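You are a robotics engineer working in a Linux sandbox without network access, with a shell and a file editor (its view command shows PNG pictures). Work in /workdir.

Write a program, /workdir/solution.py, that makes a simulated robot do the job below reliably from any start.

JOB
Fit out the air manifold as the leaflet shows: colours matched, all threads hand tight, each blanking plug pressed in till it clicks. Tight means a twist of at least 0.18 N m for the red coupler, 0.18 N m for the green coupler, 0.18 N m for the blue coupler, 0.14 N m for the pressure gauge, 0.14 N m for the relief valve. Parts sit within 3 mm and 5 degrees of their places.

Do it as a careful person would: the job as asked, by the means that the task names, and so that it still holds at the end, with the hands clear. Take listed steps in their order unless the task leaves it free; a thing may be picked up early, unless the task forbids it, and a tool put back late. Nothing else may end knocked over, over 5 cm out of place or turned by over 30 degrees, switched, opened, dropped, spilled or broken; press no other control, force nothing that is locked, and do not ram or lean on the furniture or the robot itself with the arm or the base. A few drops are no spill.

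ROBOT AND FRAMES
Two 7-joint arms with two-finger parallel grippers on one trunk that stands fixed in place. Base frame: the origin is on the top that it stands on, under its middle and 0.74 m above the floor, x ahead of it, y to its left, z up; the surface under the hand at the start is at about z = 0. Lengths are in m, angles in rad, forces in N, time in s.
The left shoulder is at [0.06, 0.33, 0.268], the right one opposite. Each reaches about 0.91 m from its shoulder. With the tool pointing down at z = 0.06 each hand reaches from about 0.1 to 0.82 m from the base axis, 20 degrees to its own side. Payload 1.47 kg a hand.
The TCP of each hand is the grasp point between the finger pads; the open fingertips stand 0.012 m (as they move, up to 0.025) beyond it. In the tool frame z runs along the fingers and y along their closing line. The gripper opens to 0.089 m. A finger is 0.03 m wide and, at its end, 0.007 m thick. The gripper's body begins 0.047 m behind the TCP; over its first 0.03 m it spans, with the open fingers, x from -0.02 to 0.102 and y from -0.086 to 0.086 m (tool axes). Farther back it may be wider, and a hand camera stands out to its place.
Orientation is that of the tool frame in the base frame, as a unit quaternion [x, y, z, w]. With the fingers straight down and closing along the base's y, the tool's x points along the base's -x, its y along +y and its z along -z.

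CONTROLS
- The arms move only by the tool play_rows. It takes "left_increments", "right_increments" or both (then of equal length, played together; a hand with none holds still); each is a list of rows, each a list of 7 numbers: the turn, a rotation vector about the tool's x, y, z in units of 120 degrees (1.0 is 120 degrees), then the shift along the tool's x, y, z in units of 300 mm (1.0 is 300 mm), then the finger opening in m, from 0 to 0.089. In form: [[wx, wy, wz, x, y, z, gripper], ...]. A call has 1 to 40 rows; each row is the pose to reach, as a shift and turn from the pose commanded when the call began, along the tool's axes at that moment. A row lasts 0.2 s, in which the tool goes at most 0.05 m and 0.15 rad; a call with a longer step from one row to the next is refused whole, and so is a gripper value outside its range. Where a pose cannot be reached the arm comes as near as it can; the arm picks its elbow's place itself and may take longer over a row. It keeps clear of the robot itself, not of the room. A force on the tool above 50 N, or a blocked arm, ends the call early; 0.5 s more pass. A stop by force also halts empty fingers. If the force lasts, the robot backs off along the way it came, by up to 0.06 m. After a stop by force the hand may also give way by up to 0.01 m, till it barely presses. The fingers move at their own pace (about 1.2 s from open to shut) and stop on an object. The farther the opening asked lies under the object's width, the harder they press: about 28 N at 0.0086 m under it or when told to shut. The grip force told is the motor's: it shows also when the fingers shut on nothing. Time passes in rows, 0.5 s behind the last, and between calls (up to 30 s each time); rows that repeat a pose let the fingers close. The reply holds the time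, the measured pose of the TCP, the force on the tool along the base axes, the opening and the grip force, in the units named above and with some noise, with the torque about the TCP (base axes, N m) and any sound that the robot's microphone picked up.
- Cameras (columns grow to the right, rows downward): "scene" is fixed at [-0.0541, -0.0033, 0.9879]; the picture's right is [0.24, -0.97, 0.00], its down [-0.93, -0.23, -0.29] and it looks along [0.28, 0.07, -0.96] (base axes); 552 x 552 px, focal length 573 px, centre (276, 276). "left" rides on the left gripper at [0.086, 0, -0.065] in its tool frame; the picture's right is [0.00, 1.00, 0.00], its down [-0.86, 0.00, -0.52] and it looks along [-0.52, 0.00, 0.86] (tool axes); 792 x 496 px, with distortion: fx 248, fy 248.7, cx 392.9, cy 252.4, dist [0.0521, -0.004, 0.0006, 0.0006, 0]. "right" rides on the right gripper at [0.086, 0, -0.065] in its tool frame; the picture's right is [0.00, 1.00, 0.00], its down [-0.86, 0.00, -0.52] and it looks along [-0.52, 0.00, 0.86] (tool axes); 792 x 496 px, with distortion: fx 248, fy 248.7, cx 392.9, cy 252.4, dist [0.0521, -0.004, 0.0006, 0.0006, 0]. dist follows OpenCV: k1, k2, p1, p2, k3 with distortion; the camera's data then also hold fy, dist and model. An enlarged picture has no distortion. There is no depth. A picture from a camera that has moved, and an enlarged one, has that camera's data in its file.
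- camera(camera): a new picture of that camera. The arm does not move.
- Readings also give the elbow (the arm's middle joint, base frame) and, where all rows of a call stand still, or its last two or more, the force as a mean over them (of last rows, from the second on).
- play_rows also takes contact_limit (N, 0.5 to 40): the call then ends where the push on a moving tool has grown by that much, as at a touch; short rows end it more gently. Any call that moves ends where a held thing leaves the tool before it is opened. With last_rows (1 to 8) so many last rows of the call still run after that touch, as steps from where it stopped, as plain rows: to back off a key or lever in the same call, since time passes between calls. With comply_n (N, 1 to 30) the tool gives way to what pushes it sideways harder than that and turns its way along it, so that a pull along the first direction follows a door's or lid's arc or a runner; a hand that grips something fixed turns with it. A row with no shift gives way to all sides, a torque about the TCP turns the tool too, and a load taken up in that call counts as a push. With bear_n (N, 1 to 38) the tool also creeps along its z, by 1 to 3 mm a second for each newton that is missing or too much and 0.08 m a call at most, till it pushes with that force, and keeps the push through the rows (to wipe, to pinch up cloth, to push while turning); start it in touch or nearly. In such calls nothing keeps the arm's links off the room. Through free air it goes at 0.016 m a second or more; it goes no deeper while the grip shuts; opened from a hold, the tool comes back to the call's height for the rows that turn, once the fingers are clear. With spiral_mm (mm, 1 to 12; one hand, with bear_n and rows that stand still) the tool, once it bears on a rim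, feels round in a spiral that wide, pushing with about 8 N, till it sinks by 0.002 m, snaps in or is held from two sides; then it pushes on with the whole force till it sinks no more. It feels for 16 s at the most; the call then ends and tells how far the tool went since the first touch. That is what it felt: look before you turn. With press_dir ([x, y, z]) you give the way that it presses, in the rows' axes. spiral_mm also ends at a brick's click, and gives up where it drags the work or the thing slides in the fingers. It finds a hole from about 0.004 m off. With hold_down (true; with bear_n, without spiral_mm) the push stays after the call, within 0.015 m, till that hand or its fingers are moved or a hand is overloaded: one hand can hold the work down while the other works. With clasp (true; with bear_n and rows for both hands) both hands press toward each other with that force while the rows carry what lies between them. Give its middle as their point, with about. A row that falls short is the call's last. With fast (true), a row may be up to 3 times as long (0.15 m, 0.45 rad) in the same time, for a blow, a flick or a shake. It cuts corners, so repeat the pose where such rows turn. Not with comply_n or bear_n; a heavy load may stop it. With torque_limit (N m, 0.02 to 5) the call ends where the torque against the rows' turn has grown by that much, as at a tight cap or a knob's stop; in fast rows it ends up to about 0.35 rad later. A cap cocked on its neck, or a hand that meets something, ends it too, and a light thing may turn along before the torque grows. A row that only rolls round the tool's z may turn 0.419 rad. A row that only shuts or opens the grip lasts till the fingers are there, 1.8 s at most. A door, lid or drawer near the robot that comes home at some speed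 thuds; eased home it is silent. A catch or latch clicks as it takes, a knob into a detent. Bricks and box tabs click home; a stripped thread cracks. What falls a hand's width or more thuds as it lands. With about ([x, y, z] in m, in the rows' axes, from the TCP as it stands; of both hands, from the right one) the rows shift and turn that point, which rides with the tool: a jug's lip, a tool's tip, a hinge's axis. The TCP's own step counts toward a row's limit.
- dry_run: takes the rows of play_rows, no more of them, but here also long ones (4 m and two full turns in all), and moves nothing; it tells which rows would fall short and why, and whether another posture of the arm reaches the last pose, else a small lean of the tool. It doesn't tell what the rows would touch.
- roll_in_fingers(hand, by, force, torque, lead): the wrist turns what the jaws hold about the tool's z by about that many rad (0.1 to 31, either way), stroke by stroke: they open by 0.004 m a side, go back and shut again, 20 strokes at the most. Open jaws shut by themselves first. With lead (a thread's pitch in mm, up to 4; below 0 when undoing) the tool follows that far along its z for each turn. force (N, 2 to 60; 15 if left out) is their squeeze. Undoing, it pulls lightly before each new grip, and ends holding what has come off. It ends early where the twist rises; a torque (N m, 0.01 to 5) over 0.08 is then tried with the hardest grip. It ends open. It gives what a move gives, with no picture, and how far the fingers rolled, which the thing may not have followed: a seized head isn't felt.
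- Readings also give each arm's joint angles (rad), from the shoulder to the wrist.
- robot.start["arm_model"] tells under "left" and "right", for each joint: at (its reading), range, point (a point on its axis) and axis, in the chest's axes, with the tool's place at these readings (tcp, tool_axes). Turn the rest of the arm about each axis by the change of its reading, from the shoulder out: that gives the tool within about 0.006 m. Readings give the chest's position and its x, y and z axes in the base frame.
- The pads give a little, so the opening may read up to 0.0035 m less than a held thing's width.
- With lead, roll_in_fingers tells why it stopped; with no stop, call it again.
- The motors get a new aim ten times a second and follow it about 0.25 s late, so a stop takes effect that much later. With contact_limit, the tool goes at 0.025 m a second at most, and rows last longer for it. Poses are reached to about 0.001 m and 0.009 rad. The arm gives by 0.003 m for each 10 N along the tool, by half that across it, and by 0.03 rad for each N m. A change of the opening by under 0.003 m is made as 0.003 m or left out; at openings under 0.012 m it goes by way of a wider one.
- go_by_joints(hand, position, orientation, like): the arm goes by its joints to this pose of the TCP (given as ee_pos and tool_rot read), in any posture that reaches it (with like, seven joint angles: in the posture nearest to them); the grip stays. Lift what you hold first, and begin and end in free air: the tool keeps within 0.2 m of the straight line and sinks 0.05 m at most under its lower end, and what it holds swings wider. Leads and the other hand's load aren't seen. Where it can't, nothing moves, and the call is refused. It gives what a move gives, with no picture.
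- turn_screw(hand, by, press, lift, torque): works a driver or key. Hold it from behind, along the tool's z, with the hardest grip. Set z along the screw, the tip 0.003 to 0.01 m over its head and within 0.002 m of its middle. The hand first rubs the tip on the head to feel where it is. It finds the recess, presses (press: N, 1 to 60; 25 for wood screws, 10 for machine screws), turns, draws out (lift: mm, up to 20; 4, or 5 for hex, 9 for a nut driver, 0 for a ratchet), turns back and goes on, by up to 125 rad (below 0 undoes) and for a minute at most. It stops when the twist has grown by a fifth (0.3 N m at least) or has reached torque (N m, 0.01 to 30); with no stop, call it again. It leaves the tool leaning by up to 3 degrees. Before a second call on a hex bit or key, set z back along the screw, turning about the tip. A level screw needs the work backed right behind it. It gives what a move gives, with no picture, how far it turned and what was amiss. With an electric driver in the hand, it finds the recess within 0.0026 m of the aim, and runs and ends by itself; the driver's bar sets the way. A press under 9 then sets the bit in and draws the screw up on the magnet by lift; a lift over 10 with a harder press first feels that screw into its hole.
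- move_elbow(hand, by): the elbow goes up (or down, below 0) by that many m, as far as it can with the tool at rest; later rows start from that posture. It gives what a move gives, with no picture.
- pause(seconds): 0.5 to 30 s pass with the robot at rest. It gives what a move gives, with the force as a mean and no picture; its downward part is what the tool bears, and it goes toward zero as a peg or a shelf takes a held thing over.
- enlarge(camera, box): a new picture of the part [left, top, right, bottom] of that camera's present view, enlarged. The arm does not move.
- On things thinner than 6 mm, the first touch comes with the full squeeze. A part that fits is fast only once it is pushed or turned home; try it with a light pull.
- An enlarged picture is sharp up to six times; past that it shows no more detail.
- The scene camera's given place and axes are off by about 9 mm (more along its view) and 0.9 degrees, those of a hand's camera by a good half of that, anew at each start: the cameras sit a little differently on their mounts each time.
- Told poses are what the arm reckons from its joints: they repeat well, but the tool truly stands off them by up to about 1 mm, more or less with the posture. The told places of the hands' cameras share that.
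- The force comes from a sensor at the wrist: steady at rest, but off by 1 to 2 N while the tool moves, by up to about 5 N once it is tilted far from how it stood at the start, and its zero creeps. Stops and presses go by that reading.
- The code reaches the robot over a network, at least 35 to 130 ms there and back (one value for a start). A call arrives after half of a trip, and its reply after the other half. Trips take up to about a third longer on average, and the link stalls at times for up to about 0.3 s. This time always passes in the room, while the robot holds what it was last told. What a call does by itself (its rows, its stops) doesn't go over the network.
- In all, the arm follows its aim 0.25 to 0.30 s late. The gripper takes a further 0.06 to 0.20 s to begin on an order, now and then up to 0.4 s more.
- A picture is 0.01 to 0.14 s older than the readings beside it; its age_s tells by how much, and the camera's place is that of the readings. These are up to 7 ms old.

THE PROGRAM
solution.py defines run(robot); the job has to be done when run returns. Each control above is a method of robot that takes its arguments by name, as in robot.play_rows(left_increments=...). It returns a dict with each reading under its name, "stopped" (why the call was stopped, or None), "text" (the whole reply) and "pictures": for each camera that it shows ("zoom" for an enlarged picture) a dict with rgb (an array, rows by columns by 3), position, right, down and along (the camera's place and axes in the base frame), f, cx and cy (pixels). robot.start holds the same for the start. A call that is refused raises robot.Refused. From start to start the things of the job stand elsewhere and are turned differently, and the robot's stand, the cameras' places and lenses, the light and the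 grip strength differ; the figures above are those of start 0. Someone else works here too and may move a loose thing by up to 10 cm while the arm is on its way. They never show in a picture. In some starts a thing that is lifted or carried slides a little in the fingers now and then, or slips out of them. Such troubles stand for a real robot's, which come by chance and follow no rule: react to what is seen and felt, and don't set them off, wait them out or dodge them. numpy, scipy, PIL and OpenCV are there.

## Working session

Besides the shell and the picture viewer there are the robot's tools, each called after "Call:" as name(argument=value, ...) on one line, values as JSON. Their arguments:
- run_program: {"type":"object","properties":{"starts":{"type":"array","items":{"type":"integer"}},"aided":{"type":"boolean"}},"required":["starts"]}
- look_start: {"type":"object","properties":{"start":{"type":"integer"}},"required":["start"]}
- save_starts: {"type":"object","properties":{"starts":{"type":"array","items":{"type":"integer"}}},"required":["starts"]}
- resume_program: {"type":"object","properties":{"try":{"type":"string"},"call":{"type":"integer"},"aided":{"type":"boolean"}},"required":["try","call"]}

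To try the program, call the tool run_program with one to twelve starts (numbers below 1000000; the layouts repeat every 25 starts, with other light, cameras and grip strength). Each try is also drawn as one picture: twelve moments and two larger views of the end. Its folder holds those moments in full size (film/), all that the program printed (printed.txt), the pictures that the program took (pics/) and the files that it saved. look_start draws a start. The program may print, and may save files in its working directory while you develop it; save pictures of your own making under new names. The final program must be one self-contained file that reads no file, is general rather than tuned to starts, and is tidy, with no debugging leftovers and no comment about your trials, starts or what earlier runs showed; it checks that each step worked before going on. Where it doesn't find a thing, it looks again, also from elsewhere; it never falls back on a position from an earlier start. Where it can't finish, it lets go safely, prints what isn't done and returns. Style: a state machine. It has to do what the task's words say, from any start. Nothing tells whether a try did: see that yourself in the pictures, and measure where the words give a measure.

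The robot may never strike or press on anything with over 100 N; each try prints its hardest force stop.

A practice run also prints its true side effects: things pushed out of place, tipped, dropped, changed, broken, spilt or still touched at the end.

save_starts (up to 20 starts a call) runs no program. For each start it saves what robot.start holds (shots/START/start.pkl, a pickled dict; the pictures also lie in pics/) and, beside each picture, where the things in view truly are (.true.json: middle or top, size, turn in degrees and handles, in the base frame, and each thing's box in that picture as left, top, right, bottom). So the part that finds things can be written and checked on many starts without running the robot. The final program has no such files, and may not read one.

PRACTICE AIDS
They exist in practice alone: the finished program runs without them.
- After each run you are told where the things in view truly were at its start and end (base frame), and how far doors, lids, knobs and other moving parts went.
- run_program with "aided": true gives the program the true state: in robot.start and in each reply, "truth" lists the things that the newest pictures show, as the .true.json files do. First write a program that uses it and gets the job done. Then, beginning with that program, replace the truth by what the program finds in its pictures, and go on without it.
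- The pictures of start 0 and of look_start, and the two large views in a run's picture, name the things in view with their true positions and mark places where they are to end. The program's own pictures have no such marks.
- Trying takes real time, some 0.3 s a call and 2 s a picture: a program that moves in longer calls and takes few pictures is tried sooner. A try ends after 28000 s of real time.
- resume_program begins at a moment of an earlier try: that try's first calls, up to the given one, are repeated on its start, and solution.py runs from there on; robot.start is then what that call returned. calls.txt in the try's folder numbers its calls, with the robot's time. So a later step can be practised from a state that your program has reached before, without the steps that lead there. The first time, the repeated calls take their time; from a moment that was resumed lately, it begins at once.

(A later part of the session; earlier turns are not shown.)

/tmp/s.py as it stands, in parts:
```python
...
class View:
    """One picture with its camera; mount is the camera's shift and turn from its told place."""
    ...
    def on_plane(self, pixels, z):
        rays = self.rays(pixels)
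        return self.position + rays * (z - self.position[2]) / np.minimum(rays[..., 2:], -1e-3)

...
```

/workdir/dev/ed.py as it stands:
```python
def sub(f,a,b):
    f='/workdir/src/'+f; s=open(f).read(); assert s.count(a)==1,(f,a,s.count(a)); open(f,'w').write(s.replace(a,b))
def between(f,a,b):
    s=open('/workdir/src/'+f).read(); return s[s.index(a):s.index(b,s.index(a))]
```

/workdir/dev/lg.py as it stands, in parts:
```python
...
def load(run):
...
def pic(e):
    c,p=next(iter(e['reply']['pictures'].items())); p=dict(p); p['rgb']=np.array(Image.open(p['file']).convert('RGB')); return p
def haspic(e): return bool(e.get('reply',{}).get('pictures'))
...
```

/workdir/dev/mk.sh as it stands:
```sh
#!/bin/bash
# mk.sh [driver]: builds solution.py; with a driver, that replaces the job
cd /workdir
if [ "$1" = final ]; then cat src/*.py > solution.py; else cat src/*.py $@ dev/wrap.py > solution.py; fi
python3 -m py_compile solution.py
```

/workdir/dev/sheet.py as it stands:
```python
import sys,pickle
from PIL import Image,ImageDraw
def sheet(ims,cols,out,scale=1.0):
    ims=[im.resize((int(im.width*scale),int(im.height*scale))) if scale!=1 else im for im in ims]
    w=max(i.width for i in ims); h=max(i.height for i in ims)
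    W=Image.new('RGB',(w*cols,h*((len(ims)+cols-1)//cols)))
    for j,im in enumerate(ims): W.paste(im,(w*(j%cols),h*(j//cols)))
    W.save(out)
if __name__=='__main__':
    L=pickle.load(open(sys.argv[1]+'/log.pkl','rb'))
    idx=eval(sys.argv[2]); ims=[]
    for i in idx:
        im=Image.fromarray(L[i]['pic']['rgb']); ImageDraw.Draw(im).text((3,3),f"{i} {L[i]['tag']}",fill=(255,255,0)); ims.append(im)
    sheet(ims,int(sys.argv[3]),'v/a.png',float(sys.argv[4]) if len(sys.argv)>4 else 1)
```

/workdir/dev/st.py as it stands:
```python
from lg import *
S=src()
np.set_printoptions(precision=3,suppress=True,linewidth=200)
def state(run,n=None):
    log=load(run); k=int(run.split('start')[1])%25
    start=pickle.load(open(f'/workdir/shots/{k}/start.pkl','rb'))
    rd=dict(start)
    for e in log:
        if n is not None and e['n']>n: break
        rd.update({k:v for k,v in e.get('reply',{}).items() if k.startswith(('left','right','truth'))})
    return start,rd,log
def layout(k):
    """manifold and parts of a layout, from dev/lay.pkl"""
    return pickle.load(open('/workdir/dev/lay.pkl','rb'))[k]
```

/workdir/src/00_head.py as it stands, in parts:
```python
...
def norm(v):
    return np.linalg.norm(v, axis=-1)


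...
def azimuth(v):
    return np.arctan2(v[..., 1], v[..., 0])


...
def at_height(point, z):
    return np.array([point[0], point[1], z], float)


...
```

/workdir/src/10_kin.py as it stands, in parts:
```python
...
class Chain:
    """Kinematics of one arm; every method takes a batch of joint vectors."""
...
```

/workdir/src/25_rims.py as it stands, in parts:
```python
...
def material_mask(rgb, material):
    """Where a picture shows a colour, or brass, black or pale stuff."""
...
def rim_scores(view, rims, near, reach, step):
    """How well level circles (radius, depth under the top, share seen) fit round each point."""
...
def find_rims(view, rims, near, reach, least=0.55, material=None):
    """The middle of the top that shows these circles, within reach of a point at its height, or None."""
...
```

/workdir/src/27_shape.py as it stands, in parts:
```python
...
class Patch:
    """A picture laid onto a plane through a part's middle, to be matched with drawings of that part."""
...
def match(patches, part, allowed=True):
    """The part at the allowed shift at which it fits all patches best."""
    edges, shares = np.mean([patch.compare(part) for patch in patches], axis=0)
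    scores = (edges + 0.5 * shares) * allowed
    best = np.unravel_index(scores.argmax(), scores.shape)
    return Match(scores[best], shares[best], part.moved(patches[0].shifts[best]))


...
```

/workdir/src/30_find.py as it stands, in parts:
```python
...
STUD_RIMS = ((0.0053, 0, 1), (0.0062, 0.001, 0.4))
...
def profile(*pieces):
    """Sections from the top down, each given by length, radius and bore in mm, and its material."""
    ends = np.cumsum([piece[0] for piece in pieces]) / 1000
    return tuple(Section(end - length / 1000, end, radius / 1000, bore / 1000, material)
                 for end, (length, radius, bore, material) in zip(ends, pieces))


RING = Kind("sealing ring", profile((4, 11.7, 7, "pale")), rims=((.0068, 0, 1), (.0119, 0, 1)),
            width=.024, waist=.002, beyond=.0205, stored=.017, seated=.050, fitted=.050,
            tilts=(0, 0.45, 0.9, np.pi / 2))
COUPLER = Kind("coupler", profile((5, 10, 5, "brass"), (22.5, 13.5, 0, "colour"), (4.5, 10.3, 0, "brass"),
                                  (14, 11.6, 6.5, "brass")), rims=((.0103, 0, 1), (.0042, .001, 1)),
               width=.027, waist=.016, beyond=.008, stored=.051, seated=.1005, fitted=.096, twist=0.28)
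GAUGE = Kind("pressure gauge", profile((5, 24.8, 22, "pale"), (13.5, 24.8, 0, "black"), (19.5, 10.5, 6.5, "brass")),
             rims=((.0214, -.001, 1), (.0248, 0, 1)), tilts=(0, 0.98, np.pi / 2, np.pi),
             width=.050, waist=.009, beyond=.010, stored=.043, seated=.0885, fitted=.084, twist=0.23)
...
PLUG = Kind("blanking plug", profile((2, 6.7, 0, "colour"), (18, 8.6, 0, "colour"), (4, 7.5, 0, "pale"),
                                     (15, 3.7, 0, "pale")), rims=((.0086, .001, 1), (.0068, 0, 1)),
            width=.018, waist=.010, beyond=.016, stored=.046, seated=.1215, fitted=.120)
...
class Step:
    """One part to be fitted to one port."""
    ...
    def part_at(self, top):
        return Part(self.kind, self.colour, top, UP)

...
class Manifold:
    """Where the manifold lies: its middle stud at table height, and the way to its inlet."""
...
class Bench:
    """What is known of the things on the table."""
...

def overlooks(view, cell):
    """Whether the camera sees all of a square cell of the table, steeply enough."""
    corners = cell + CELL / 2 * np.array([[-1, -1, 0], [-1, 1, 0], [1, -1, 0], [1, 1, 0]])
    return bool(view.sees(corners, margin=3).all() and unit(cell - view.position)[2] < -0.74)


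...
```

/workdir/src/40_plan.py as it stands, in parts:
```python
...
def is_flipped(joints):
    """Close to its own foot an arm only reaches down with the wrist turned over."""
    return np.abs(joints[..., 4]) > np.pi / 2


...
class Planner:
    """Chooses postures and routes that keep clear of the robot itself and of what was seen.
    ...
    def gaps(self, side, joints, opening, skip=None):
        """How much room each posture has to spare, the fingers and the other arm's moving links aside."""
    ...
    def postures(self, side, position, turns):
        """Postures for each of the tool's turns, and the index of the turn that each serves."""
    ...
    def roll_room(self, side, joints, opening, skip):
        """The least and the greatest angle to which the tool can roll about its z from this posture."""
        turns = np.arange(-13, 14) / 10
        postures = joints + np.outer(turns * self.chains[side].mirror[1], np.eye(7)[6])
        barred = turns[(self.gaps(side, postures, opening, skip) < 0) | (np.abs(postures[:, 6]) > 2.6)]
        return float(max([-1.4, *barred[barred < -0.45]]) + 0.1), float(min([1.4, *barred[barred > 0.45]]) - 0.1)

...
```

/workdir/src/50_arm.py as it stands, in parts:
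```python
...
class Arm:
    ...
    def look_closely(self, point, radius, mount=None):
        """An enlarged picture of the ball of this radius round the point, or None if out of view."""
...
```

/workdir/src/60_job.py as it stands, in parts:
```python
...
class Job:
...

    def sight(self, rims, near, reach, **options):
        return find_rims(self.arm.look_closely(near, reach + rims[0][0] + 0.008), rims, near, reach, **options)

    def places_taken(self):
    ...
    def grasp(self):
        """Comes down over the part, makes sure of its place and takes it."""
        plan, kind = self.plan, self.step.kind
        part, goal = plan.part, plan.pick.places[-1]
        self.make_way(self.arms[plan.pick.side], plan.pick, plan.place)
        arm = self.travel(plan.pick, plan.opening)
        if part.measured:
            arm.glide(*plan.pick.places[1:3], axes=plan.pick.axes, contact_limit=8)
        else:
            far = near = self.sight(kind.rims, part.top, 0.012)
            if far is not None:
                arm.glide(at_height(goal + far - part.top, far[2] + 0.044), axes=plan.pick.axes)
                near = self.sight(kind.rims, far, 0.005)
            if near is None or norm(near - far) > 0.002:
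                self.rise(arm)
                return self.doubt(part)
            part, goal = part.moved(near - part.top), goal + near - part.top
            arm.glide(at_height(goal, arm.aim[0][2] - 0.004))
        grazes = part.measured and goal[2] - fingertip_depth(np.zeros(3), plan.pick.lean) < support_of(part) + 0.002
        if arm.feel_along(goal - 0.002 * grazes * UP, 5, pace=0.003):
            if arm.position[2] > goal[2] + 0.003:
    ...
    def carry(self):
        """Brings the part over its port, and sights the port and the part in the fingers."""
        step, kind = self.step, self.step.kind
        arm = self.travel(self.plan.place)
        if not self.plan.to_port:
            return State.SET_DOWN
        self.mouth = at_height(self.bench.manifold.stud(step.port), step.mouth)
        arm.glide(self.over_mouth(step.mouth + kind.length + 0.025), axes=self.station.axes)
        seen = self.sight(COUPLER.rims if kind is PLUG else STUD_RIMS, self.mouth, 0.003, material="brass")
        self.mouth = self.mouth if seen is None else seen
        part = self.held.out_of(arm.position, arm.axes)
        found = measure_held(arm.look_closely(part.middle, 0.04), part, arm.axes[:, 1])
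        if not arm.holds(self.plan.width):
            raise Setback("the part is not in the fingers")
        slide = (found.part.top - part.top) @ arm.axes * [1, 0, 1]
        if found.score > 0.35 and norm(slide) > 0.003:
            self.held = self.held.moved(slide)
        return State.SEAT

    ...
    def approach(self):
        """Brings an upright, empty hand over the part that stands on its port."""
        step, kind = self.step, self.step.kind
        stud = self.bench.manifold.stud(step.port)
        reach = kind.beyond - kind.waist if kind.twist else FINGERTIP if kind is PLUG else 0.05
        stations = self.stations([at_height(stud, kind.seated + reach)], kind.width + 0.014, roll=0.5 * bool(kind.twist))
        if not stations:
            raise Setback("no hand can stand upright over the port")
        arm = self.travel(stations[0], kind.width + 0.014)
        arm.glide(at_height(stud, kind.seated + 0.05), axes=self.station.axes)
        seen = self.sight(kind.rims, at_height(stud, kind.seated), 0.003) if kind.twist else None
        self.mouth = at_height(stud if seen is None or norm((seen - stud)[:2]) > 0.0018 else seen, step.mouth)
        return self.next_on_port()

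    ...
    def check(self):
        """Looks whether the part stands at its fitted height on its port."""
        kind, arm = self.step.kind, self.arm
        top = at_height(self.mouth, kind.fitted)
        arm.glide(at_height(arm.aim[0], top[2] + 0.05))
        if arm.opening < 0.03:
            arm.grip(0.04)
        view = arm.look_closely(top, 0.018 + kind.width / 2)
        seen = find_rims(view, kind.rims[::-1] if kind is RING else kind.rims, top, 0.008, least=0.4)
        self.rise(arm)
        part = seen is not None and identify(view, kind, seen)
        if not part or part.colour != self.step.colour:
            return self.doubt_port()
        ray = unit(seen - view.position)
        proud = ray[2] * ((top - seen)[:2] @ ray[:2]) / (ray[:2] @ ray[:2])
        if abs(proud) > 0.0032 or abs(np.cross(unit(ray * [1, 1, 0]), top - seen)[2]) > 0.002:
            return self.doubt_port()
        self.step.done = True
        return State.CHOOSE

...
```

Call:
run_program(starts=[7,14,13,18], aided=true)

```text
start 7: the program ran to its end; ended at 1405 s after 508 calls; force stops 0; side effects: none; picture: runs/028_start7/film.png
truly, at the start (base frame, m): sealing ring middle [0.148, 0.221, 0.015], turned -115.0 degrees; sealing ring middle [0.115, 0.148, 0.015], turned -115.0 degrees; sealing ring middle [0.286, -0.418, 0.015], turned -87.0 degrees; red coupler middle [0.175, 0.121, 0.028], turned -115.0 degrees; red blanking plug middle [0.235, 0.093, 0.027], turned -115.0 degrees; green coupler middle [0.352, -0.415, 0.028], turned -87.0 degrees; green blanking plug middle [0.418, -0.411, 0.027], turned -87.0 degrees; blue coupler middle [0.356, -0.495, 0.028], turned -87.0 degrees; blue blanking plug middle [0.422, -0.491, 0.027], turned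 -87.0 degrees; pressure gauge middle [0.25, 0.176, 0.024], turned -115.0 degrees; relief valve middle [0.29, -0.498, 0.029], turned -87.0 degrees; leaflet middle [0.562, -0.103, 0.133], turned -97.0 degrees; parts board middle [0.354, -0.455, 0.011], turned -87.0 degrees; parts board middle [0.191, 0.157, 0.011], turned -115.0 degrees
truly, at the end (base frame, m): sealing ring middle [0.195, -0.118, 0.048], turned -127.0 degrees; sealing ring middle [0.194, -0.18, 0.048], turned -31.0 degrees; sealing ring middle [0.195, -0.242, 0.048], turned 54.0 degrees; red coupler middle [0.195, -0.118, 0.073], turned -110.0 degrees; red blanking plug middle [0.195, -0.118, 0.101], turned -139.0 degrees; green coupler middle [0.195, -0.18, 0.073], turned -2.0 degrees; green blanking plug middle [0.195, -0.18, 0.101], turned -15.0 degrees; blue coupler middle [0.195, -0.242, 0.073], turned 25.0 degrees; blue blanking plug middle [0.195, -0.242, 0.101], turned 103.0 degrees; pressure gauge middle [0.195, -0.045, 0.065], turned -147.0 degrees; relief valve middle [0.195, -0.305, 0.07], turned -37.0 degrees; parts board middle [0.354, -0.454, 0.011], turned -87.0 degrees; parts board middle [0.191, 0.157, 0.011], turned -115.0 degrees; leaflet middle [0.562, -0.103, 0.133], turned -97.0 degrees; can of leak finder middle [0.605, 0.32, 0.103], turned -90.0 degrees
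relief valve on the valve port: the thread does not come tight. the arm has no room for the strokes
[355] recover -> EXAMINE
[357] examine -> APPROACH [ 0.1935 -0.304   0.0745] found []
[427] examine -> CHOOSE [ 0.4162 -0.4112  0.0265] found [(array([ 0.4171, -0.4105,  0.0264]), np.float64(0.0))]
[440] blanking plug on the green port: right lean 0.00>0.00 port=True cost 3 w 0.018
[471] examine -> CHOOSE [ 0.4206 -0.4912  0.0265] found [(array([ 0.4216, -0.4897,  0.026 ]), np.float64(0.0))]
[478] blanking plug on the blue port: right lean -0.13>-0.13 port=True cost 6 w 0.018
calls 508 clock 1404.5

start 14: the program ran to its end; ended at 1264 s after 470 calls; force stops 0; side effects: none; picture: runs/028_start14/film.png
truly, at the start (base frame, m): sealing ring middle [0.078, 0.179, 0.015], turned -90.0 degrees; sealing ring middle [0.077, 0.099, 0.015], turned -90.0 degrees; sealing ring middle [0.21, -0.445, 0.015], turned -52.0 degrees; red coupler middle [0.143, 0.098, 0.028], turned -90.0 degrees; red blanking plug middle [0.209, 0.098, 0.027], turned -90.0 degrees; green coupler middle [0.262, -0.404, 0.028], turned -52.0 degrees; green blanking plug middle [0.314, -0.363, 0.027], turned -52.0 degrees; blue coupler middle [0.312, -0.467, 0.028], turned -52.0 degrees; blue blanking plug middle [0.363, -0.426, 0.027], turned -52.0 degrees; pressure gauge middle [0.189, 0.18, 0.024], turned -90.0 degrees; relief valve middle [0.26, -0.507, 0.029], turned -52.0 degrees; leaflet middle [0.534, -0.263, 0.133], turned -92.0 degrees; parts board middle [0.144, 0.138, 0.011], turned -90.0 degrees
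truly, at the end (base frame, m): sealing ring middle [0.195, -0.118, 0.048], turned -88.0 degrees; sealing ring middle [0.195, -0.18, 0.048], turned -126.0 degrees; sealing ring middle [0.195, -0.242, 0.048], turned 52.0 degrees; red coupler middle [0.195, -0.118, 0.073], turned -87.0 degrees; red blanking plug middle [0.195, -0.118, 0.101], turned -103.0 degrees; green coupler middle [0.195, -0.18, 0.073], turned 22.0 degrees; green blanking plug middle [0.195, -0.18, 0.101], turned -15.0 degrees; blue coupler middle [0.195, -0.242, 0.073], turned 38.0 degrees; blue blanking plug middle [0.195, -0.242, 0.101], turned 31.0 degrees; pressure gauge middle [0.195, -0.045, 0.065], turned -74.0 degrees; relief valve middle [0.195, -0.305, 0.07], turned 12.0 degrees; parts board middle [0.287, -0.435, 0.011], turned -51.0 degrees; leaflet middle [0.534, -0.263, 0.133], turned -92.0 degrees; parts board middle [0.144, 0.138, 0.011], turned -90.0 degrees; can of leak finder middle [0.605, 0.32, 0.103], turned -90.0 degrees
[255] coupler on the blue port slid [-3.   0.   0.3]
relief valve on the valve port: the thread does not come tight. the arm has no room for the strokes
[349] recover -> EXAMINE
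[351] examine -> APPROACH [ 0.1943 -0.3038  0.0745] found []
calls 470 clock 1264.2

start 13: the program ran to its end; ended at 1223 s after 489 calls; force stops 0; side effects: none; picture: runs/028_start13/film.png
truly, at the start (base frame, m): sealing ring middle [0.249, 0.372, 0.015], turned -125.0 degrees; sealing ring middle [0.203, 0.307, 0.015], turned -125.0 degrees; sealing ring middle [0.216, -0.312, 0.015], turned -58.0 degrees; red coupler middle [0.257, 0.269, 0.028], turned -125.0 degrees; red blanking plug middle [0.311, 0.23, 0.027], turned -125.0 degrees; green coupler middle [0.271, -0.276, 0.028], turned -58.0 degrees; green blanking plug middle [0.327, -0.241, 0.027], turned -58.0 degrees; blue coupler middle [0.314, -0.344, 0.028], turned -58.0 degrees; blue blanking plug middle [0.37, -0.309, 0.027], turned -58.0 degrees; pressure gauge middle [0.341, 0.31, 0.024], turned -125.0 degrees; relief valve middle [0.258, -0.379, 0.029], turned -58.0 degrees; leaflet middle [0.555, -0.054, 0.133], turned -88.0 degrees; parts board middle [0.293, -0.31, 0.011], turned -58.0 degrees
truly, at the end (base frame, m): sealing ring middle [0.195, 0.082, 0.048], turned 164.0 degrees; sealing ring middle [0.195, 0.02, 0.048], turned -164.0 degrees; sealing ring middle [0.195, -0.042, 0.048], turned 1.0 degrees; red coupler middle [0.195, 0.082, 0.073], turned -91.0 degrees; red blanking plug middle [0.195, 0.082, 0.101], turned -161.0 degrees; green coupler middle [0.195, 0.02, 0.073], turned -92.0 degrees; green blanking plug middle [0.195, 0.02, 0.101], turned -22.0 degrees; blue coupler middle [0.195, -0.042, 0.073], turned 7.0 degrees; blue blanking plug middle [0.195, -0.042, 0.101], turned 11.0 degrees; pressure gauge middle [0.195, 0.155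, 0.065], turned -177.0 degrees; relief valve middle [0.195, -0.105, 0.07], turned 5.0 degrees; parts board middle [0.28, 0.301, 0.011], turned -125.0 degrees; parts board middle [0.292, -0.311, 0.011], turned -58.0 degrees; leaflet middle [0.555, -0.054, 0.133], turned -88.0 degrees; can of leak finder middle [0.605, 0.52, 0.103], turned -90.0 degrees
[239] examine -> CHOOSE [0.1954 0.0188 0.0775] found []
[257] coupler on the blue port slid [-2.9  0.   0.9]
[338] relief valve on the valve port slid [-2.8  0.   2.8]
[378] examine -> CHOOSE [0.3106 0.2312 0.0265] found [(array([0.3109, 0.2301, 0.0263]), np.float64(0.0))]
[385] blanking plug on the red port: left lean 0.00>0.00 port=True cost 0 w 0.018
[418] examine -> CHOOSE [ 0.3277 -0.242   0.0265] found [(array([ 0.3275, -0.2426,  0.0263]), np.float64(0.0))]
[425] blanking plug on the green port: right lean 0.00>0.00 port=True cost 0 w 0.018
[457] examine -> CHOOSE [ 0.3701 -0.3096  0.0265] found [(array([ 0.3698, -0.3109,  0.0263]), np.float64(0.0))]
[464] blanking plug on the blue port: right lean 0.00>0.00 port=True cost 1 w 0.018
calls 489 clock 1223.1

start 18: the program ran to its end; ended at 1185 s after 461 calls; force stops 0; side effects: none; picture: runs/028_start18/film.png
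truly, at the start (base frame, m): sealing ring middle [0.303, 0.383, 0.015], turned -127.0 degrees; sealing ring middle [0.255, 0.319, 0.015], turned -127.0 degrees; sealing ring middle [0.243, -0.205, 0.015], turned -102.0 degrees; red coupler middle [0.308, 0.279, 0.028], turned -127.0 degrees; red blanking plug middle [0.361, 0.24, 0.027], turned -127.0 degrees; green coupler middle [0.307, -0.219, 0.028], turned -102.0 degrees; green blanking plug middle [0.372, -0.232, 0.027], turned -102.0 degrees; blue coupler middle [0.291, -0.297, 0.028], turned -102.0 degrees; blue blanking plug middle [0.356, -0.311, 0.027], turned -102.0 degrees; pressure gauge middle [0.393, 0.318, 0.024], turned -127.0 degrees; relief valve middle [0.227, -0.284, 0.029], turned -102.0 degrees; leaflet middle [0.583, 0.012, 0.133], turned -91.0 degrees; parts board middle [0.299, -0.258, 0.011], turned -102.0 degrees; parts board middle [0.332, 0.311, 0.011], turned -127.0 degrees
truly, at the end (base frame, m): sealing ring middle [0.195, 0.082, 0.048], turned 137.0 degrees; sealing ring middle [0.195, 0.019, 0.048], turned -175.0 degrees; sealing ring middle [0.195, -0.043, 0.048], turned -125.0 degrees; red coupler middle [0.195, 0.082, 0.073], turned 168.0 degrees; red blanking plug middle [0.195, 0.082, 0.101], turned 173.0 degrees; green coupler middle [0.195, 0.02, 0.073], turned -42.0 degrees; green blanking plug middle [0.195, 0.02, 0.101], turned -65.0 degrees; blue coupler middle [0.195, -0.042, 0.073], turned -63.0 degrees; blue blanking plug middle [0.195, -0.042, 0.101], turned -41.0 degrees; pressure gauge middle [0.195, 0.155, 0.065], turned 177.0 degrees; relief valve middle [0.195, -0.105, 0.07], turned -64.0 degrees; parts board middle [0.299, -0.258, 0.011], turned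 -102.0 degrees; parts board middle [0.332, 0.311, 0.011], turned -127.0 degrees; leaflet middle [0.583, 0.012, 0.133], turned -91.0 degrees; can of leak finder middle [0.605, 0.52, 0.103], turned -90.0 degrees
[350] examine -> CHOOSE [0.3601 0.2395 0.0265] found [(array([0.3603, 0.2393, 0.0271]), np.float64(0.0))]
[357] blanking plug on the red port: left lean 0.00>0.00 port=True cost 1 w 0.018
[388] examine -> CHOOSE [ 0.3717 -0.2325  0.0265] found [(array([ 0.3716, -0.232 ,  0.0271]), np.float64(0.0))]
[395] blanking plug on the green port: right lean 0.00>0.00 port=True cost 1 w 0.018
[427] examine -> CHOOSE [ 0.3549 -0.3109  0.0265] found [(array([ 0.3557, -0.3105,  0.0263]), np.float64(0.0))]
[434] blanking plug on the blue port: right lean 0.00>0.00 port=True cost 1 w 0.018
calls 461 clock 1185.3
```

```bash
cd /workdir/dev; cat > rl.py <<'E'
from lg import *
np.set_printoptions(precision=2,suppress=True,linewidth=250)
log=load(sys.argv[1]); prev={}
for e in log:
    r=e.get('reply',{})
    if e['name']=='roll_in_fingers' and sys.argv[2] in e['tag']:
        s=e['kw']['hand']
        print(e['n'],s[0],np.array(prev[s]),'->',np.array(r[s+'_joint angles']),f"by {e['kw']['by']:.1f} got {r['fingers rolled']} in {r['strokes']} z {r[s+'_ee_pos'][2]*1e3:.1f} w {r[s+'_grip_width']*1e3:.0f}",r['stopped'] and r['stopped'][:30])
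    for s in('left','right'):
        if s+'_joint angles' in r: prev[s]=r[s+'_joint angles']
E
python3 rl.py 028_start7 valve; python3 rl.py 028_start14 valve | head -4;  python3 rl.py 028_start7 green; python3 rl.py 028_start13 green
```

```text
353 r [ 1.09 -0.51 -0.62  2.89  2.7  -0.73 -2.36] -> [ 0.7  -0.41 -0.37  2.87  2.91 -0.67 -0.88] by 1.8 got 1.798 in 2 z 88.3 w 35 None
355 r [ 0.73 -0.41 -0.39  2.87  2.89 -0.67 -0.94] -> [ 0.62 -0.39 -0.32  2.86  2.95 -0.66 -0.58] by 1.8 got 0.209 in 4 z 87.9 w 22 the arm has no room for the st
371 r [ 1.41 -0.7  -0.82  2.94  2.47 -0.85 -2.53] -> [ 1.   -0.48 -0.58  2.88  2.74 -0.71 -1.26] by 1.7 got 1.693 in 2 z 87.9 w 35 None
373 r [ 1.52 -0.8  -0.87  2.96  2.38 -0.92 -2.4 ] -> [ 1.07 -0.5  -0.62  2.89  2.7  -0.72 -1.19] by 1.7 got 1.693 in 2 z 87.7 w 35 None
375 r [ 1.57 -0.85 -0.9   2.97  2.34 -0.96 -2.35] -> [ 1.09 -0.51 -0.63  2.89  2.69 -0.72 -1.18] by 1.7 got 1.693 in 2 z 87.2 w 35 None
377 r [ 1.58 -0.85 -0.91  2.97  2.34 -0.96 -2.34] -> [ 1.1  -0.51 -0.64  2.89  2.69 -0.73 -1.18] by 1.7 got 1.693 in 2 z 87.4 w 35 None
379 r [ 1.59 -0.85 -0.91  2.97  2.34 -0.97 -2.33] -> [ 1.11 -0.51 -0.65  2.89  2.68 -0.73 -1.17] by 1.7 got 1.693 in 2 z 87.2 w 35 None
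381 r [ 1.59 -0.85 -0.92  2.97  2.33 -0.96 -2.32] -> [ 1.11 -0.51 -0.64  2.9   2.68 -0.72 -1.15] by 1.7 got 1.693 in 2 z 85.7 w 35 None
383 r [ 1.58 -0.87 -0.9   2.98  2.32 -0.97 -2.31] -> [ 1.11 -0.52 -0.64  2.9   2.67 -0.72 -1.15] by 1.7 got 1.693 in 2 z 86.0 w 35 None
385 r [ 1.59 -0.87 -0.92  2.98  2.32 -0.97 -2.32] -> [ 1.12 -0.52 -0.65  2.9   2.67 -0.72 -1.15] by 1.7 got 1.693 in 2 z 85.5 w 35 None
387 r [ 1.59 -0.88 -0.92  2.98  2.32 -0.97 -2.32] -> [ 1.12 -0.52 -0.65  2.9   2.67 -0.72 -1.14] by 1.7 got 1.693 in 2 z 85.1 w 35 None
389 r [ 1.6  -0.88 -0.93  2.98  2.31 -0.98 -2.31] -> [ 1.2  -0.55 -0.71  2.91  2.62 -0.74 -1.29] by 1.7 got 1.065 in 3 z 85.2 w 35 the twist at the wrist rose to
347 r [ 1.06 -0.5  -0.61  2.89  2.71 -0.72 -2.38] -> [ 0.69 -0.41 -0.37  2.87  2.91 -0.67 -0.89] by 1.8 got 1.798 in 2 z 87.8 w 35 None
349 r [ 0.72 -0.41 -0.38  2.87  2.9  -0.67 -0.94] -> [ 0.6  -0.39 -0.3   2.87  2.96 -0.66 -0.56] by 1.8 got 0.052 in 3 z 87.4 w 23 the arm has no room for the st
365 r [ 1.41 -0.7  -0.81  2.94  2.47 -0.85 -2.53] -> [ 1.   -0.48 -0.58  2.88  2.74 -0.71 -1.26] by 1.7 got 1.693 in 2 z 88.3 w 35 None
367 r [ 1.53 -0.8  -0.88  2.96  2.38 -0.92 -2.41] -> [ 1.08 -0.51 -0.63  2.89  2.7  -0.73 -1.2 ] by 1.7 got 1.693 in 2 z 88.0 w 35 None
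231 r [ 2.25 -0.5  -1.11  2.7   2.5  -0.79 -1.1 ] -> [ 1.4  -0.17 -0.49  2.64  3.01 -0.65  0.84] by 2.6 got 2.601 in 2 z 92.0 w 41 None
233 r [ 2.02 -0.32 -0.99  2.66  2.73 -0.7  -1.39] -> [ 1.23 -0.15 -0.35  2.64  3.06 -0.64  0.78] by 2.6 got 2.601 in 2 z 91.3 w 41 None
235 r [ 1.74 -0.21 -0.78  2.65  2.9  -0.66 -1.61] -> [ 1.17 -0.15 -0.31  2.64  3.07 -0.64  0.76] by 2.6 got 2.601 in 2 z 91.0 w 41 None
237 r [ 1.71 -0.21 -0.76  2.65  2.91 -0.66 -1.62] -> [ 1.16 -0.14 -0.3   2.64  3.07 -0.64  0.75] by 2.6 got 2.601 in 2 z 90.3 w 41 None
239 r [ 1.69 -0.2  -0.74  2.65  2.92 -0.65 -1.62] -> [ 1.15 -0.14 -0.28  2.64  3.07 -0.64  0.77] by 2.6 got 2.601 in 2 z 90.4 w 41 None
241 r [ 1.68 -0.2  -0.74  2.65  2.93 -0.65 -1.64] -> [ 1.15 -0.14 -0.28  2.64  3.08 -0.64  0.76] by 2.6 got 2.601 in 2 z 88.8 w 41 None
243 r [ 1.7  -0.2  -0.76  2.65  2.92 -0.65 -1.63] -> [ 1.19 -0.14 -0.32  2.64  3.07 -0.64  0.77] by 2.6 got 2.601 in 2 z 89.1 w 41 None
245 r [ 1.73 -0.2  -0.78  2.65  2.91 -0.65 -1.63] -> [ 1.58 -0.18 -0.67  2.65  2.96 -0.64 -1.28] by 2.6 got 0.803 in 2 z 87.9 w 41 the twist at the wrist rose to
222 l [ 0.93 -0.2   0.24  2.69  0.08  0.65  1.35] -> [ 1.04 -0.2   0.13  2.69  0.04  0.65 -1.21] by 2.6 got 2.601 in 2 z 91.9 w 39 None
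224 l [ 0.71 -0.22  0.47  2.69  0.17  0.65  1.28] -> [ 0.92 -0.2   0.25  2.69  0.08  0.65 -1.25] by 2.6 got 2.601 in 2 z 90.9 w 39 None
226 l [ 0.58 -0.23  0.6   2.68  0.22  0.66  1.26] -> [ 0.9  -0.2   0.27  2.69  0.09  0.65 -1.25] by 2.6 got 2.601 in 2 z 91.0 w 39 None
228 l [ 0.56 -0.24  0.62  2.69  0.23  0.65  1.24] -> [ 0.89 -0.2   0.28  2.69  0.1   0.64 -1.27] by 2.6 got 2.601 in 2 z 90.0 w 39 None
230 l [ 0.54 -0.24  0.65  2.69  0.24  0.65  1.24] -> [ 0.87 -0.2   0.3   2.69  0.1   0.64 -1.26] by 2.6 got 2.601 in 2 z 90.4 w 39 None
232 l [ 0.53 -0.24  0.66  2.69  0.23  0.65  1.24] -> [ 0.86 -0.2   0.31  2.7   0.1   0.63 -1.26] by 2.6 got 2.601 in 2 z 88.9 w 39 None
234 l [ 0.52 -0.23  0.66  2.69  0.24  0.65  1.23] -> [ 0.85 -0.2   0.33  2.69  0.1   0.64 -1.26] by 2.6 got 2.601 in 2 z 89.2 w 39 None
236 l [ 0.52 -0.24  0.67  2.7   0.25  0.64  1.23] -> [ 0.51 -0.23  0.67  2.69  0.24  0.65  1.22] by 2.6 got 0.524 in 2 z 87.8 w 39 the twist at the wrist rose to
```

```bash
cd /workdir/dev; python3 calls.py 028_start7 350-371 x | cut -c1-220; python3 - <<'E'
from st import *
from scipy.spatial.transform import Rotation as R
start,rd,log=state('028_start7')
ch={s:S.Chain(start,s) for s in S.SIDES}; P=S.Planner(ch,S.Bench())
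for e in log:
    if 350<=e['n']<=356 and 'right_joint angles' in e.get('reply',{}):
        q=np.array(e['reply']['right_joint angles']); A=R.from_quat(e['reply']['right_tool_rot']).as_matrix()
        print(e['n'],q,'yaw',round(S.azimuth(A[:,0]),2),'gap',P.gaps('right',q[None],0.036), e['kw'].get('right_increments',[[0]*3])[-1][2]*2.094)
E
```

```text
350 seat valve r r play_r  1r [0 0 0] -> [ 193.9 -304.2   88. ] F [0.2 0.  0.9] w 35.9 t 978.4 
351 tighten valv r play_r {'contact_limit': 8} 3r [ 0.4 -0.5 -0.4] -> [ 193.9 -304.2   88. ] F [0.2 0.1 0.9] w 35.9 t 979.7 
352 tighten valv r play_r  6r [0. 0. 0.] -> [ 194.6 -304.3   88.7] F [0.  0.2 0.8] w 35.9 t 981.6 
353 tighten valv r roll_i {'by': 1.7999999999999998, 'lead': 1.3370000000000002, 'torque': 0.23}  -> [ 195.1 -304.7   88.3] F [0.2 0.2 0.9] w 34.7 t 989.6 fingers rolled: 1.798 | strokes: 2
354 tighten valv r play_r  16r [-0.7  0.7  0.2] -> [ 195.1 -304.4   88.4] F [ 0.  -0.1  0.9] w 34.7 t 990.7 
355 tighten valv r roll_i {'by': 1.7999999999999998, 'lead': 1.3370000000000002, 'torque': 0.23}  -> [ 195.2 -304.2   87.9] F [0.2 0.1 1. ] w 22.2 t 1026.6 fingers rolled: 0.209 | strokes: 4 | stopped: the arm has no roo
356 recover valv r play_r  1r [0 0 0] -> [ 195.2 -304.3   87.7] F [0.1 0.  0.7] w 35.9 t 1027.9 
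357 recover valv r play_r  8r [ -17.9  -21.1 -107. ] -> [ 222.1 -299.5  194.8] F [0.2 0.2 0.9] w 35.9 t 1030.2 
358 examine valv r play_r  1r [0 0 0] -> [ 222.  -299.5  194.6] F [0.3 0.  0.9] w 88.9 t 1032.2 
359 examine valv r go_by_   -> [ 256.6 -292.4  194.6] F [0.2 0.1 1.1] w 88.9 t 1033.5 
360 examine valv r play_r  9r [ 0. -0. 20.] -> [ 256.2 -291.9  174.9] F [0.4 0.  1.1] w 88.9 t 1036.0 
361 enlarge examine valve relief valve
362 examine valv r play_r  15r [ 0. -0. -0.] -> [ 256.4 -291.8  174.5] F [ 0.  -0.1  0.9] w 88.9 t 1039.8 
363 enlarge examine valve relief valve
364 examine valv r play_r  5r [  0.   0. -20.] -> [ 256.1 -292.   195.7] F [0.2 0.1 0.9] w 88.9 t 1041.6 
365 approach val r play_r  1r [0 0 0] -> [ 256.  -292.   195.6] F [0.3 0.1 1. ] w 38.2 t 1049.0 
366 approach val r go_by_   -> [ 222.3 -298.8  195.2] F [0.4 0.  1. ] w 38.2 t 1050.8 
367 approach val r play_r  4r [-29.1  -0.5  46.5] -> [ 193.3 -303.8  149. ] F [0.4 0.1 1.1] w 38.2 t 1052.4 
368 enlarge approach valve relief valve
369 tighten valv r play_r {'contact_limit': 8} 5r [ 1.1  0.1 60. ] -> [ 194.  -304.4   88.4] F [0.  0.3 1.1] w 38.2 t 1056.0 
370 tighten valv r play_r  6r [-0. -0.  0.] -> [ 194.6 -303.6   88.3] F [0.3 0.  1.1] w 38.2 t 1057.9 
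371 tighten valv r roll_i {'by': 1.6999999999999997, 'lead': 1.3370000000000002, 'torque': 0.23}  -> [ 195.3 -305.2   87.9] F [0.4 0.1 0.9] w 34.7 t 1066.2 fingers rolled: 1.693 | strokes: 2
350 [ 0.909 -0.454 -0.513  2.878  2.803 -0.696 -2.018] yaw -0.42 gap [0.016] 0.0
351 [ 0.909 -0.454 -0.513  2.878  2.803 -0.696 -2.018] yaw -0.42 gap [0.016] -0.00023411968608078525
352 [ 1.086 -0.513 -0.623  2.892  2.698 -0.73  -2.358] yaw 0.09 gap [0.014] -0.4999056762516433
353 [ 0.702 -0.407 -0.374  2.866  2.909 -0.672 -0.881] yaw -1.72 gap [0.008] 0.0
354 [ 0.731 -0.412 -0.394  2.866  2.894 -0.674 -0.944] yaw -1.63 gap [0.008] -1.8016490084219587
355 [ 0.623 -0.394 -0.318  2.864  2.948 -0.661 -0.576] yaw -2.08 gap [0.015] 0.0
356 [ 0.623 -0.394 -0.318  2.864  2.948 -0.661 -0.576] yaw -2.08 gap [0.015] 0.0
```

```bash
cd /workdir/dev; cat > gs.py <<'E'
"""rim sightings in grasp against the truth"""
from st import *
res={}
for run in sys.argv[1:]:
    log=load(run); stt=pickle.load(open(f'/workdir/runs/{run}/state.pkl','rb'))
    for e in log:
        if e['tag'].startswith('grasp') and haspic(e):
            _,port,name=e['tag'].split(' ',2); kind=[k for k in S.KINDS if k.name==name][0]; view=S.View(pic(e),stt[e['kw']['camera']])
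            mid=view.on_plane(view.size/2,kind.stored)
            ts=[t for t in e['reply']['truth'] if name in t['name'] and t['centre'][2]<0.035]
            t=min(ts,key=lambda t:S.norm((t['centre']-mid)[:2])); top=S.at_height(t['centre'],kind.stored)
            step=max(0.00015,0.6*S.norm(view.position-top)/view.focus[0],kind.rims[0][0]/70)
            sc=S.rim_scores(view,kind.rims,top,0.012,step)[0].max(); seen=S.find_rims(view,kind.rims,top,0.012,least=0)
            res.setdefault(name,[]).append((sc,S.norm(seen-top)*1e3))
for k,r in res.items(): r=np.array(r); print(k,'score',np.sort(r[:,0])[:8].round(2),'err',np.sort(r[:,1])[-5:].round(1))
E
python3 gs.py 028_start7 028_start13 028_start14 028_start18 026_start21; python3 ev.py 028 | grep -v "tilt 0\|SLIDE \[.\?[01]\. .\?[01]\. .\?[01]\.\]"
```

```text
sealing ring score [0.91 0.94 0.96 0.96 0.96 0.96 0.97 0.97] err [1.2 1.4 1.5 1.7 1.8]
coupler score [0.95 0.96 0.96 0.96 0.96 0.96 0.97 0.97] err [1.4 1.6 1.8 1.9 2.1]
pressure gauge score [0.83 0.84 0.85 0.86 0.86 0.86 0.87 0.88] err [0.5 0.6 0.9 1.  1. ]
relief valve score [0.67 0.79 0.84 0.87 0.87 0.88 0.89 0.9 ] err [1.4 1.7 1.8 1.9 2. ]
blanking plug score [0.45 0.47 0.48 0.5  0.5  0.51 0.54 0.55] err [ 1.7  1.7  1.8  2.3 13.5]
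14 | 349 tighten valve relief valve STOP the arm has no room for the strokes
7 | 355 tighten valve relief valve STOP the arm has no room for the strokes
7 | 486 carry blue blanking plug SLIDE [0. 0. 2.] tilt 5
```

```bash
cd /workdir/dev; cat > gs.py <<'E'
"""sightings in grasp against the truth"""
from st import *
res={}
for run in sys.argv[1:]:
    log=load(run); stt=pickle.load(open(f'/workdir/runs/{run}/state.pkl','rb'))
    for e in log:
        if e['tag'].startswith('grasp') and haspic(e):
            _,port,name=e['tag'].split(' ',2); kind=[k for k in S.KINDS if k.name==name][0]; view=S.View(pic(e),stt[e['kw']['camera']])
            mid=view.on_plane(view.size/2,kind.stored)
            ts=[t for t in e['reply']['truth'] if name in t['name'] and t['centre'][2]<0.035]
            t=min(ts,key=lambda t:S.norm((t['centre']-mid)[:2])); top=S.at_height(t['centre'],kind.stored)
            seen=S.find_rims(view,kind.rims,top,0.012,least=0)
            part=S.Step(kind,port).part_at(top+[.002,-.001,0]); m=S.match([S.Patch(view,part,0.012,0.0003)],part)
            seen2=S.find_rims(view,kind.rims,m.part.top,0.0015,least=0)
            res.setdefault(name,[]).append((m.score,m.share,S.norm(seen-top)*1e3,S.norm(m.part.top-top)*1e3,S.norm(m.part.top-seen)*1e3,S.norm(seen2-top)*1e3))
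for k,r in res.items(): r=np.array(r); print(k,'score',np.sort(r[:,0])[:4].round(2),'share',np.sort(r[:,1])[:3].round(2),'rim err',np.median(r[:,2]).round(2),'match err',np.median(r[:,3]).round(2),np.sort(r[:,3])[-3:].round(1),'diff',np.median(r[:,4]).round(2),np.sort(r[:,4])[-3:].round(1),'both',np.median(r[:,5]).round(2),r[:,5].max().round(1))
E
python3 gs.py 028_start7 028_start13 028_start14 028_start18 026_start21
```

```text
sealing ring score [1.08 1.09 1.1  1.13] share [0.74 0.76 0.78] rim err 0.89 match err 0.9 [1.5 1.6 1.8] diff 0.5 [0.7 0.8 0.8] both 0.89 1.8
coupler score [0.88 0.88 0.92 0.96] share [0.56 0.6  0.67] rim err 1.02 match err 1.36 [1.9 2.2 2.3] diff 0.45 [1.1 1.1 1.1] both 1.01 2.1
pressure gauge score [0.89 0.91 0.94 0.98] share [0.28 0.28 0.35] rim err 0.51 match err 0.7 [1.  1.1 1.1] diff 0.48 [0.6 0.9 1.4] both 0.51 1.0
relief valve score [0.77 0.81 0.83 0.88] share [0.68 0.76 0.78] rim err 1.33 match err 1.83 [1.9 2.2 2.4] diff 0.54 [0.9 1.  1.3] both 1.33 2.0
blanking plug score [0.87 0.93 0.93 0.94] share [0.74 0.75 0.77] rim err 1.14 match err 1.12 [2.3 2.3 2.5] diff 0.5 [ 1.1  1.4 15.7] both 1.14 2.3
```

```bash
cd /workdir/dev; python3 - <<'E'
from st import *
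ims=[]
for run in '028_start7 028_start13 028_start14 028_start18 026_start21'.split():
    log=load(run)
    for e in log:
        if e['tag'].startswith('grasp gauge') and haspic(e):
            rgb=pic(e)['rgb']; m=np.zeros_like(rgb); m[S.material_mask(rgb,'pale')]=255; m[S.material_mask(rgb,'black')]=(0,0,200); m[S.material_mask(rgb,'brass')]=(200,150,0)
            ims+=[Image.fromarray(x).resize((317,198)) for x in(rgb,m)]; break
sheet(ims,4,'/workdir/v/a.png')
E
```

```text
(no output)
```

View /workdir/v/a.png

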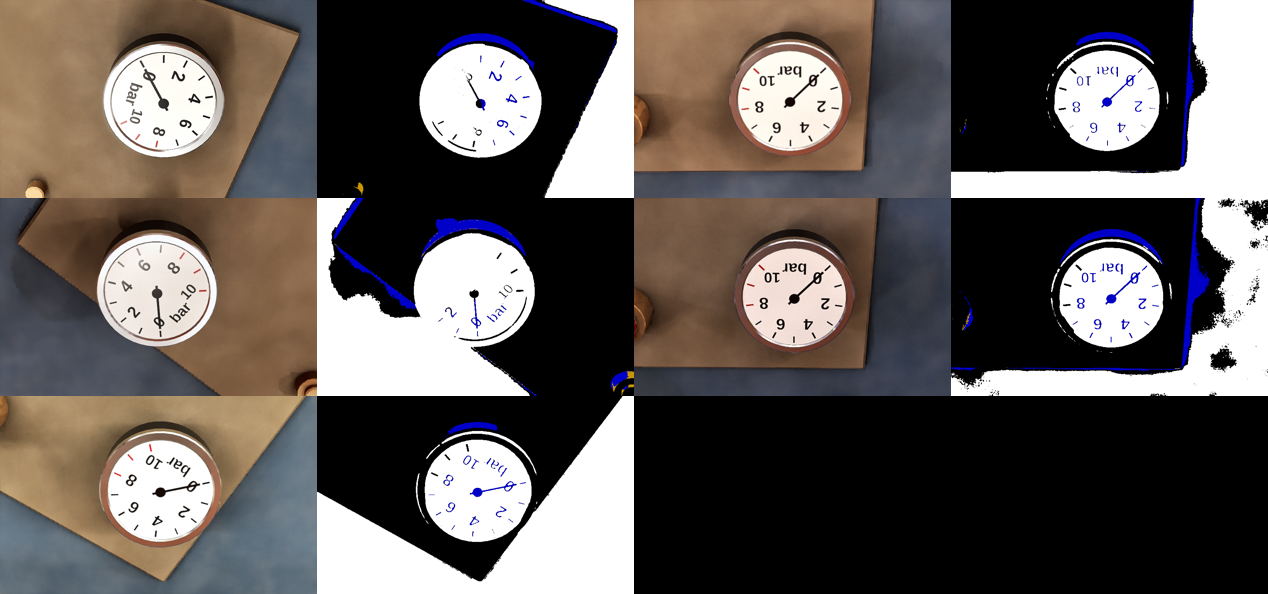

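```bash
cd /workdir/dev; python3 - <<'E'
from ed import *
J='60_job.py'; F='30_find.py'
sub(F,'''profile((5, 24.8, 22, "pale"), (13.5, 24.8, 0, "black"), (19.5, 10.5, 6.5, "brass")),
''','''profile((0.1, 22, 0, "pale"), (4.9, 24.8, 0, "pale"), (13.5, 24.8, 0, "black"),
                                       (19.5, 10.5, 6.5, "brass")),
''')
sub(F,'''def overlooks(view, cell):''','''def find_top(view, part, reach):
    """Where the top of an upright part stands, within reach of its given place; None if it is not there."""
    if view is None:
        return None
    if part.kind is PLUG:
        found = match([Patch(view, part, reach, 0.0003)], part)
        return found.part.top if found.is_good else None
    if part.kind is RING and not part.is_stored:
        return find_rims(view, RING.rims[::-1], part.top, reach, least=0.4)
    return find_rims(view, part.kind.rims, part.top, reach)


def overlooks(view, cell):''')
sub(J,'''    def sight(self, rims, near, reach, **options):
        return find_rims(self.arm.look_closely(near, reach + rims[0][0] + 0.008), rims, near, reach, **options)
''','''    def sight(self, part, reach):
        return find_top(self.arm.look_closely(part.top, reach + part.kind.width / 2 + 0.008), part, reach)
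''')
sub(J,'far = near = self.sight(kind.rims, part.top, 0.012)','far = near = self.sight(part, 0.012)')
sub(J,'near = self.sight(kind.rims, far, 0.005)','near = self.sight(replace(part, top=far), 0.005)')
sub(J,'''        seen = self.sight(COUPLER.rims if kind is PLUG else STUD_RIMS, self.mouth, 0.003, material="brass")
''','''        seen = find_rims(arm.look_closely(self.mouth, 0.02), COUPLER.rims if kind is PLUG else STUD_RIMS,
                         self.mouth, 0.003, material="brass")
''')
sub(J,'self.sight(kind.rims, at_height(stud, kind.seated), 0.003) if','self.sight(step.part_at(at_height(stud, kind.seated)), 0.003) if')
sub(J,'seen = find_rims(view, kind.rims[::-1] if kind is RING else kind.rims, top, 0.008, least=0.4)','seen = find_top(view, self.step.part_at(top), 0.008)')
sub('40_plan.py','''        barred = turns[(self.gaps(side, postures, opening, skip) < 0) | (np.abs(postures[:, 6]) > 2.6)]
''','''        barred = turns[(self.gaps(side, postures, opening, skip) < 0.011) | (np.abs(postures[:, 6]) > 2.6)]
''')
E
python3 gs.py 028_start7 028_start13 028_start14 028_start18 026_start21 | grep gauge; python3 - <<'E'
from st import *
for run in '028_start7 028_start13 028_start14 028_start18 026_start21'.split():
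    start,rd,log=state(run); ch={s:S.Chain(start,s) for s in S.SIDES}; B=S.Bench(); B.manifold=S.Manifold(*pickle.load(open(f'/workdir/runs/{run}/state.pkl','rb'))['M']); P=S.Planner(ch,B); last=None; out=[]
    for e in log:
        if e['tag'].startswith('tighten') and e['tag']!=last:
            s='left' if 'left_increments' in e['kw'] else 'right'; r=e['reply']; port=e['tag'].split()[1]
            out.append(f"{port[:2]} {s[0]}{'F'*int(S.is_flipped(np.array(r[s+'_joint angles'])))} {np.round(P.roll_room(s,np.array(r[s+'_joint angles']),0.06 if port=='gauge' else 0.039,np.array(r[s+'_ee_pos'])),1)}")
            B.port_tops[port]=0.09
        last=e['tag']
    print(run,*out)
E
```

```text
pressure gauge score [1.15 1.16 1.16 1.17] share [0.77 0.77 0.78] rim err 0.51 match err 0.59 [0.9 1.1 1.1] diff 0.48 [0.6 0.7 1.4] both 0.51 1.0
028_start7 re l [-1.3  1.3] gr rF [-1.3  1.3] bl rF [-1.3  0.7] ga l [-0.5  1.3] va rF [-0.5  0.4] va rF [-0.4  1. ]
028_start13 re r [-1.3  1.3] gr l [-1.3  1.3] bl r [-1.3  1.3] ga l [-0.6  1.3] va r [-1.3  1.3]
028_start14 re l [-1.   1.3] gr rF [-1.3  1.3] bl rF [-1.3  0.7] ga l [-1.3  1.3] va rF [-0.5  0.4] va rF [-0.4  1. ]
028_start18 re l [-1.3  1.3] gr r [-1.3  1.3] bl r [-1.   1.3] ga l [-0.5  1.3] va r [-1.3  1.3]
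026_start21 re lF [-0.8  0.7] gr lF [-0.8  1.3] bl r [-1.3  1. ] ga lF [-0.6  0.5] va r [-1.3  1.3]
```

```bash
cd /workdir; dev/mk.sh dev/trace.py
```

```text
(no output)
```

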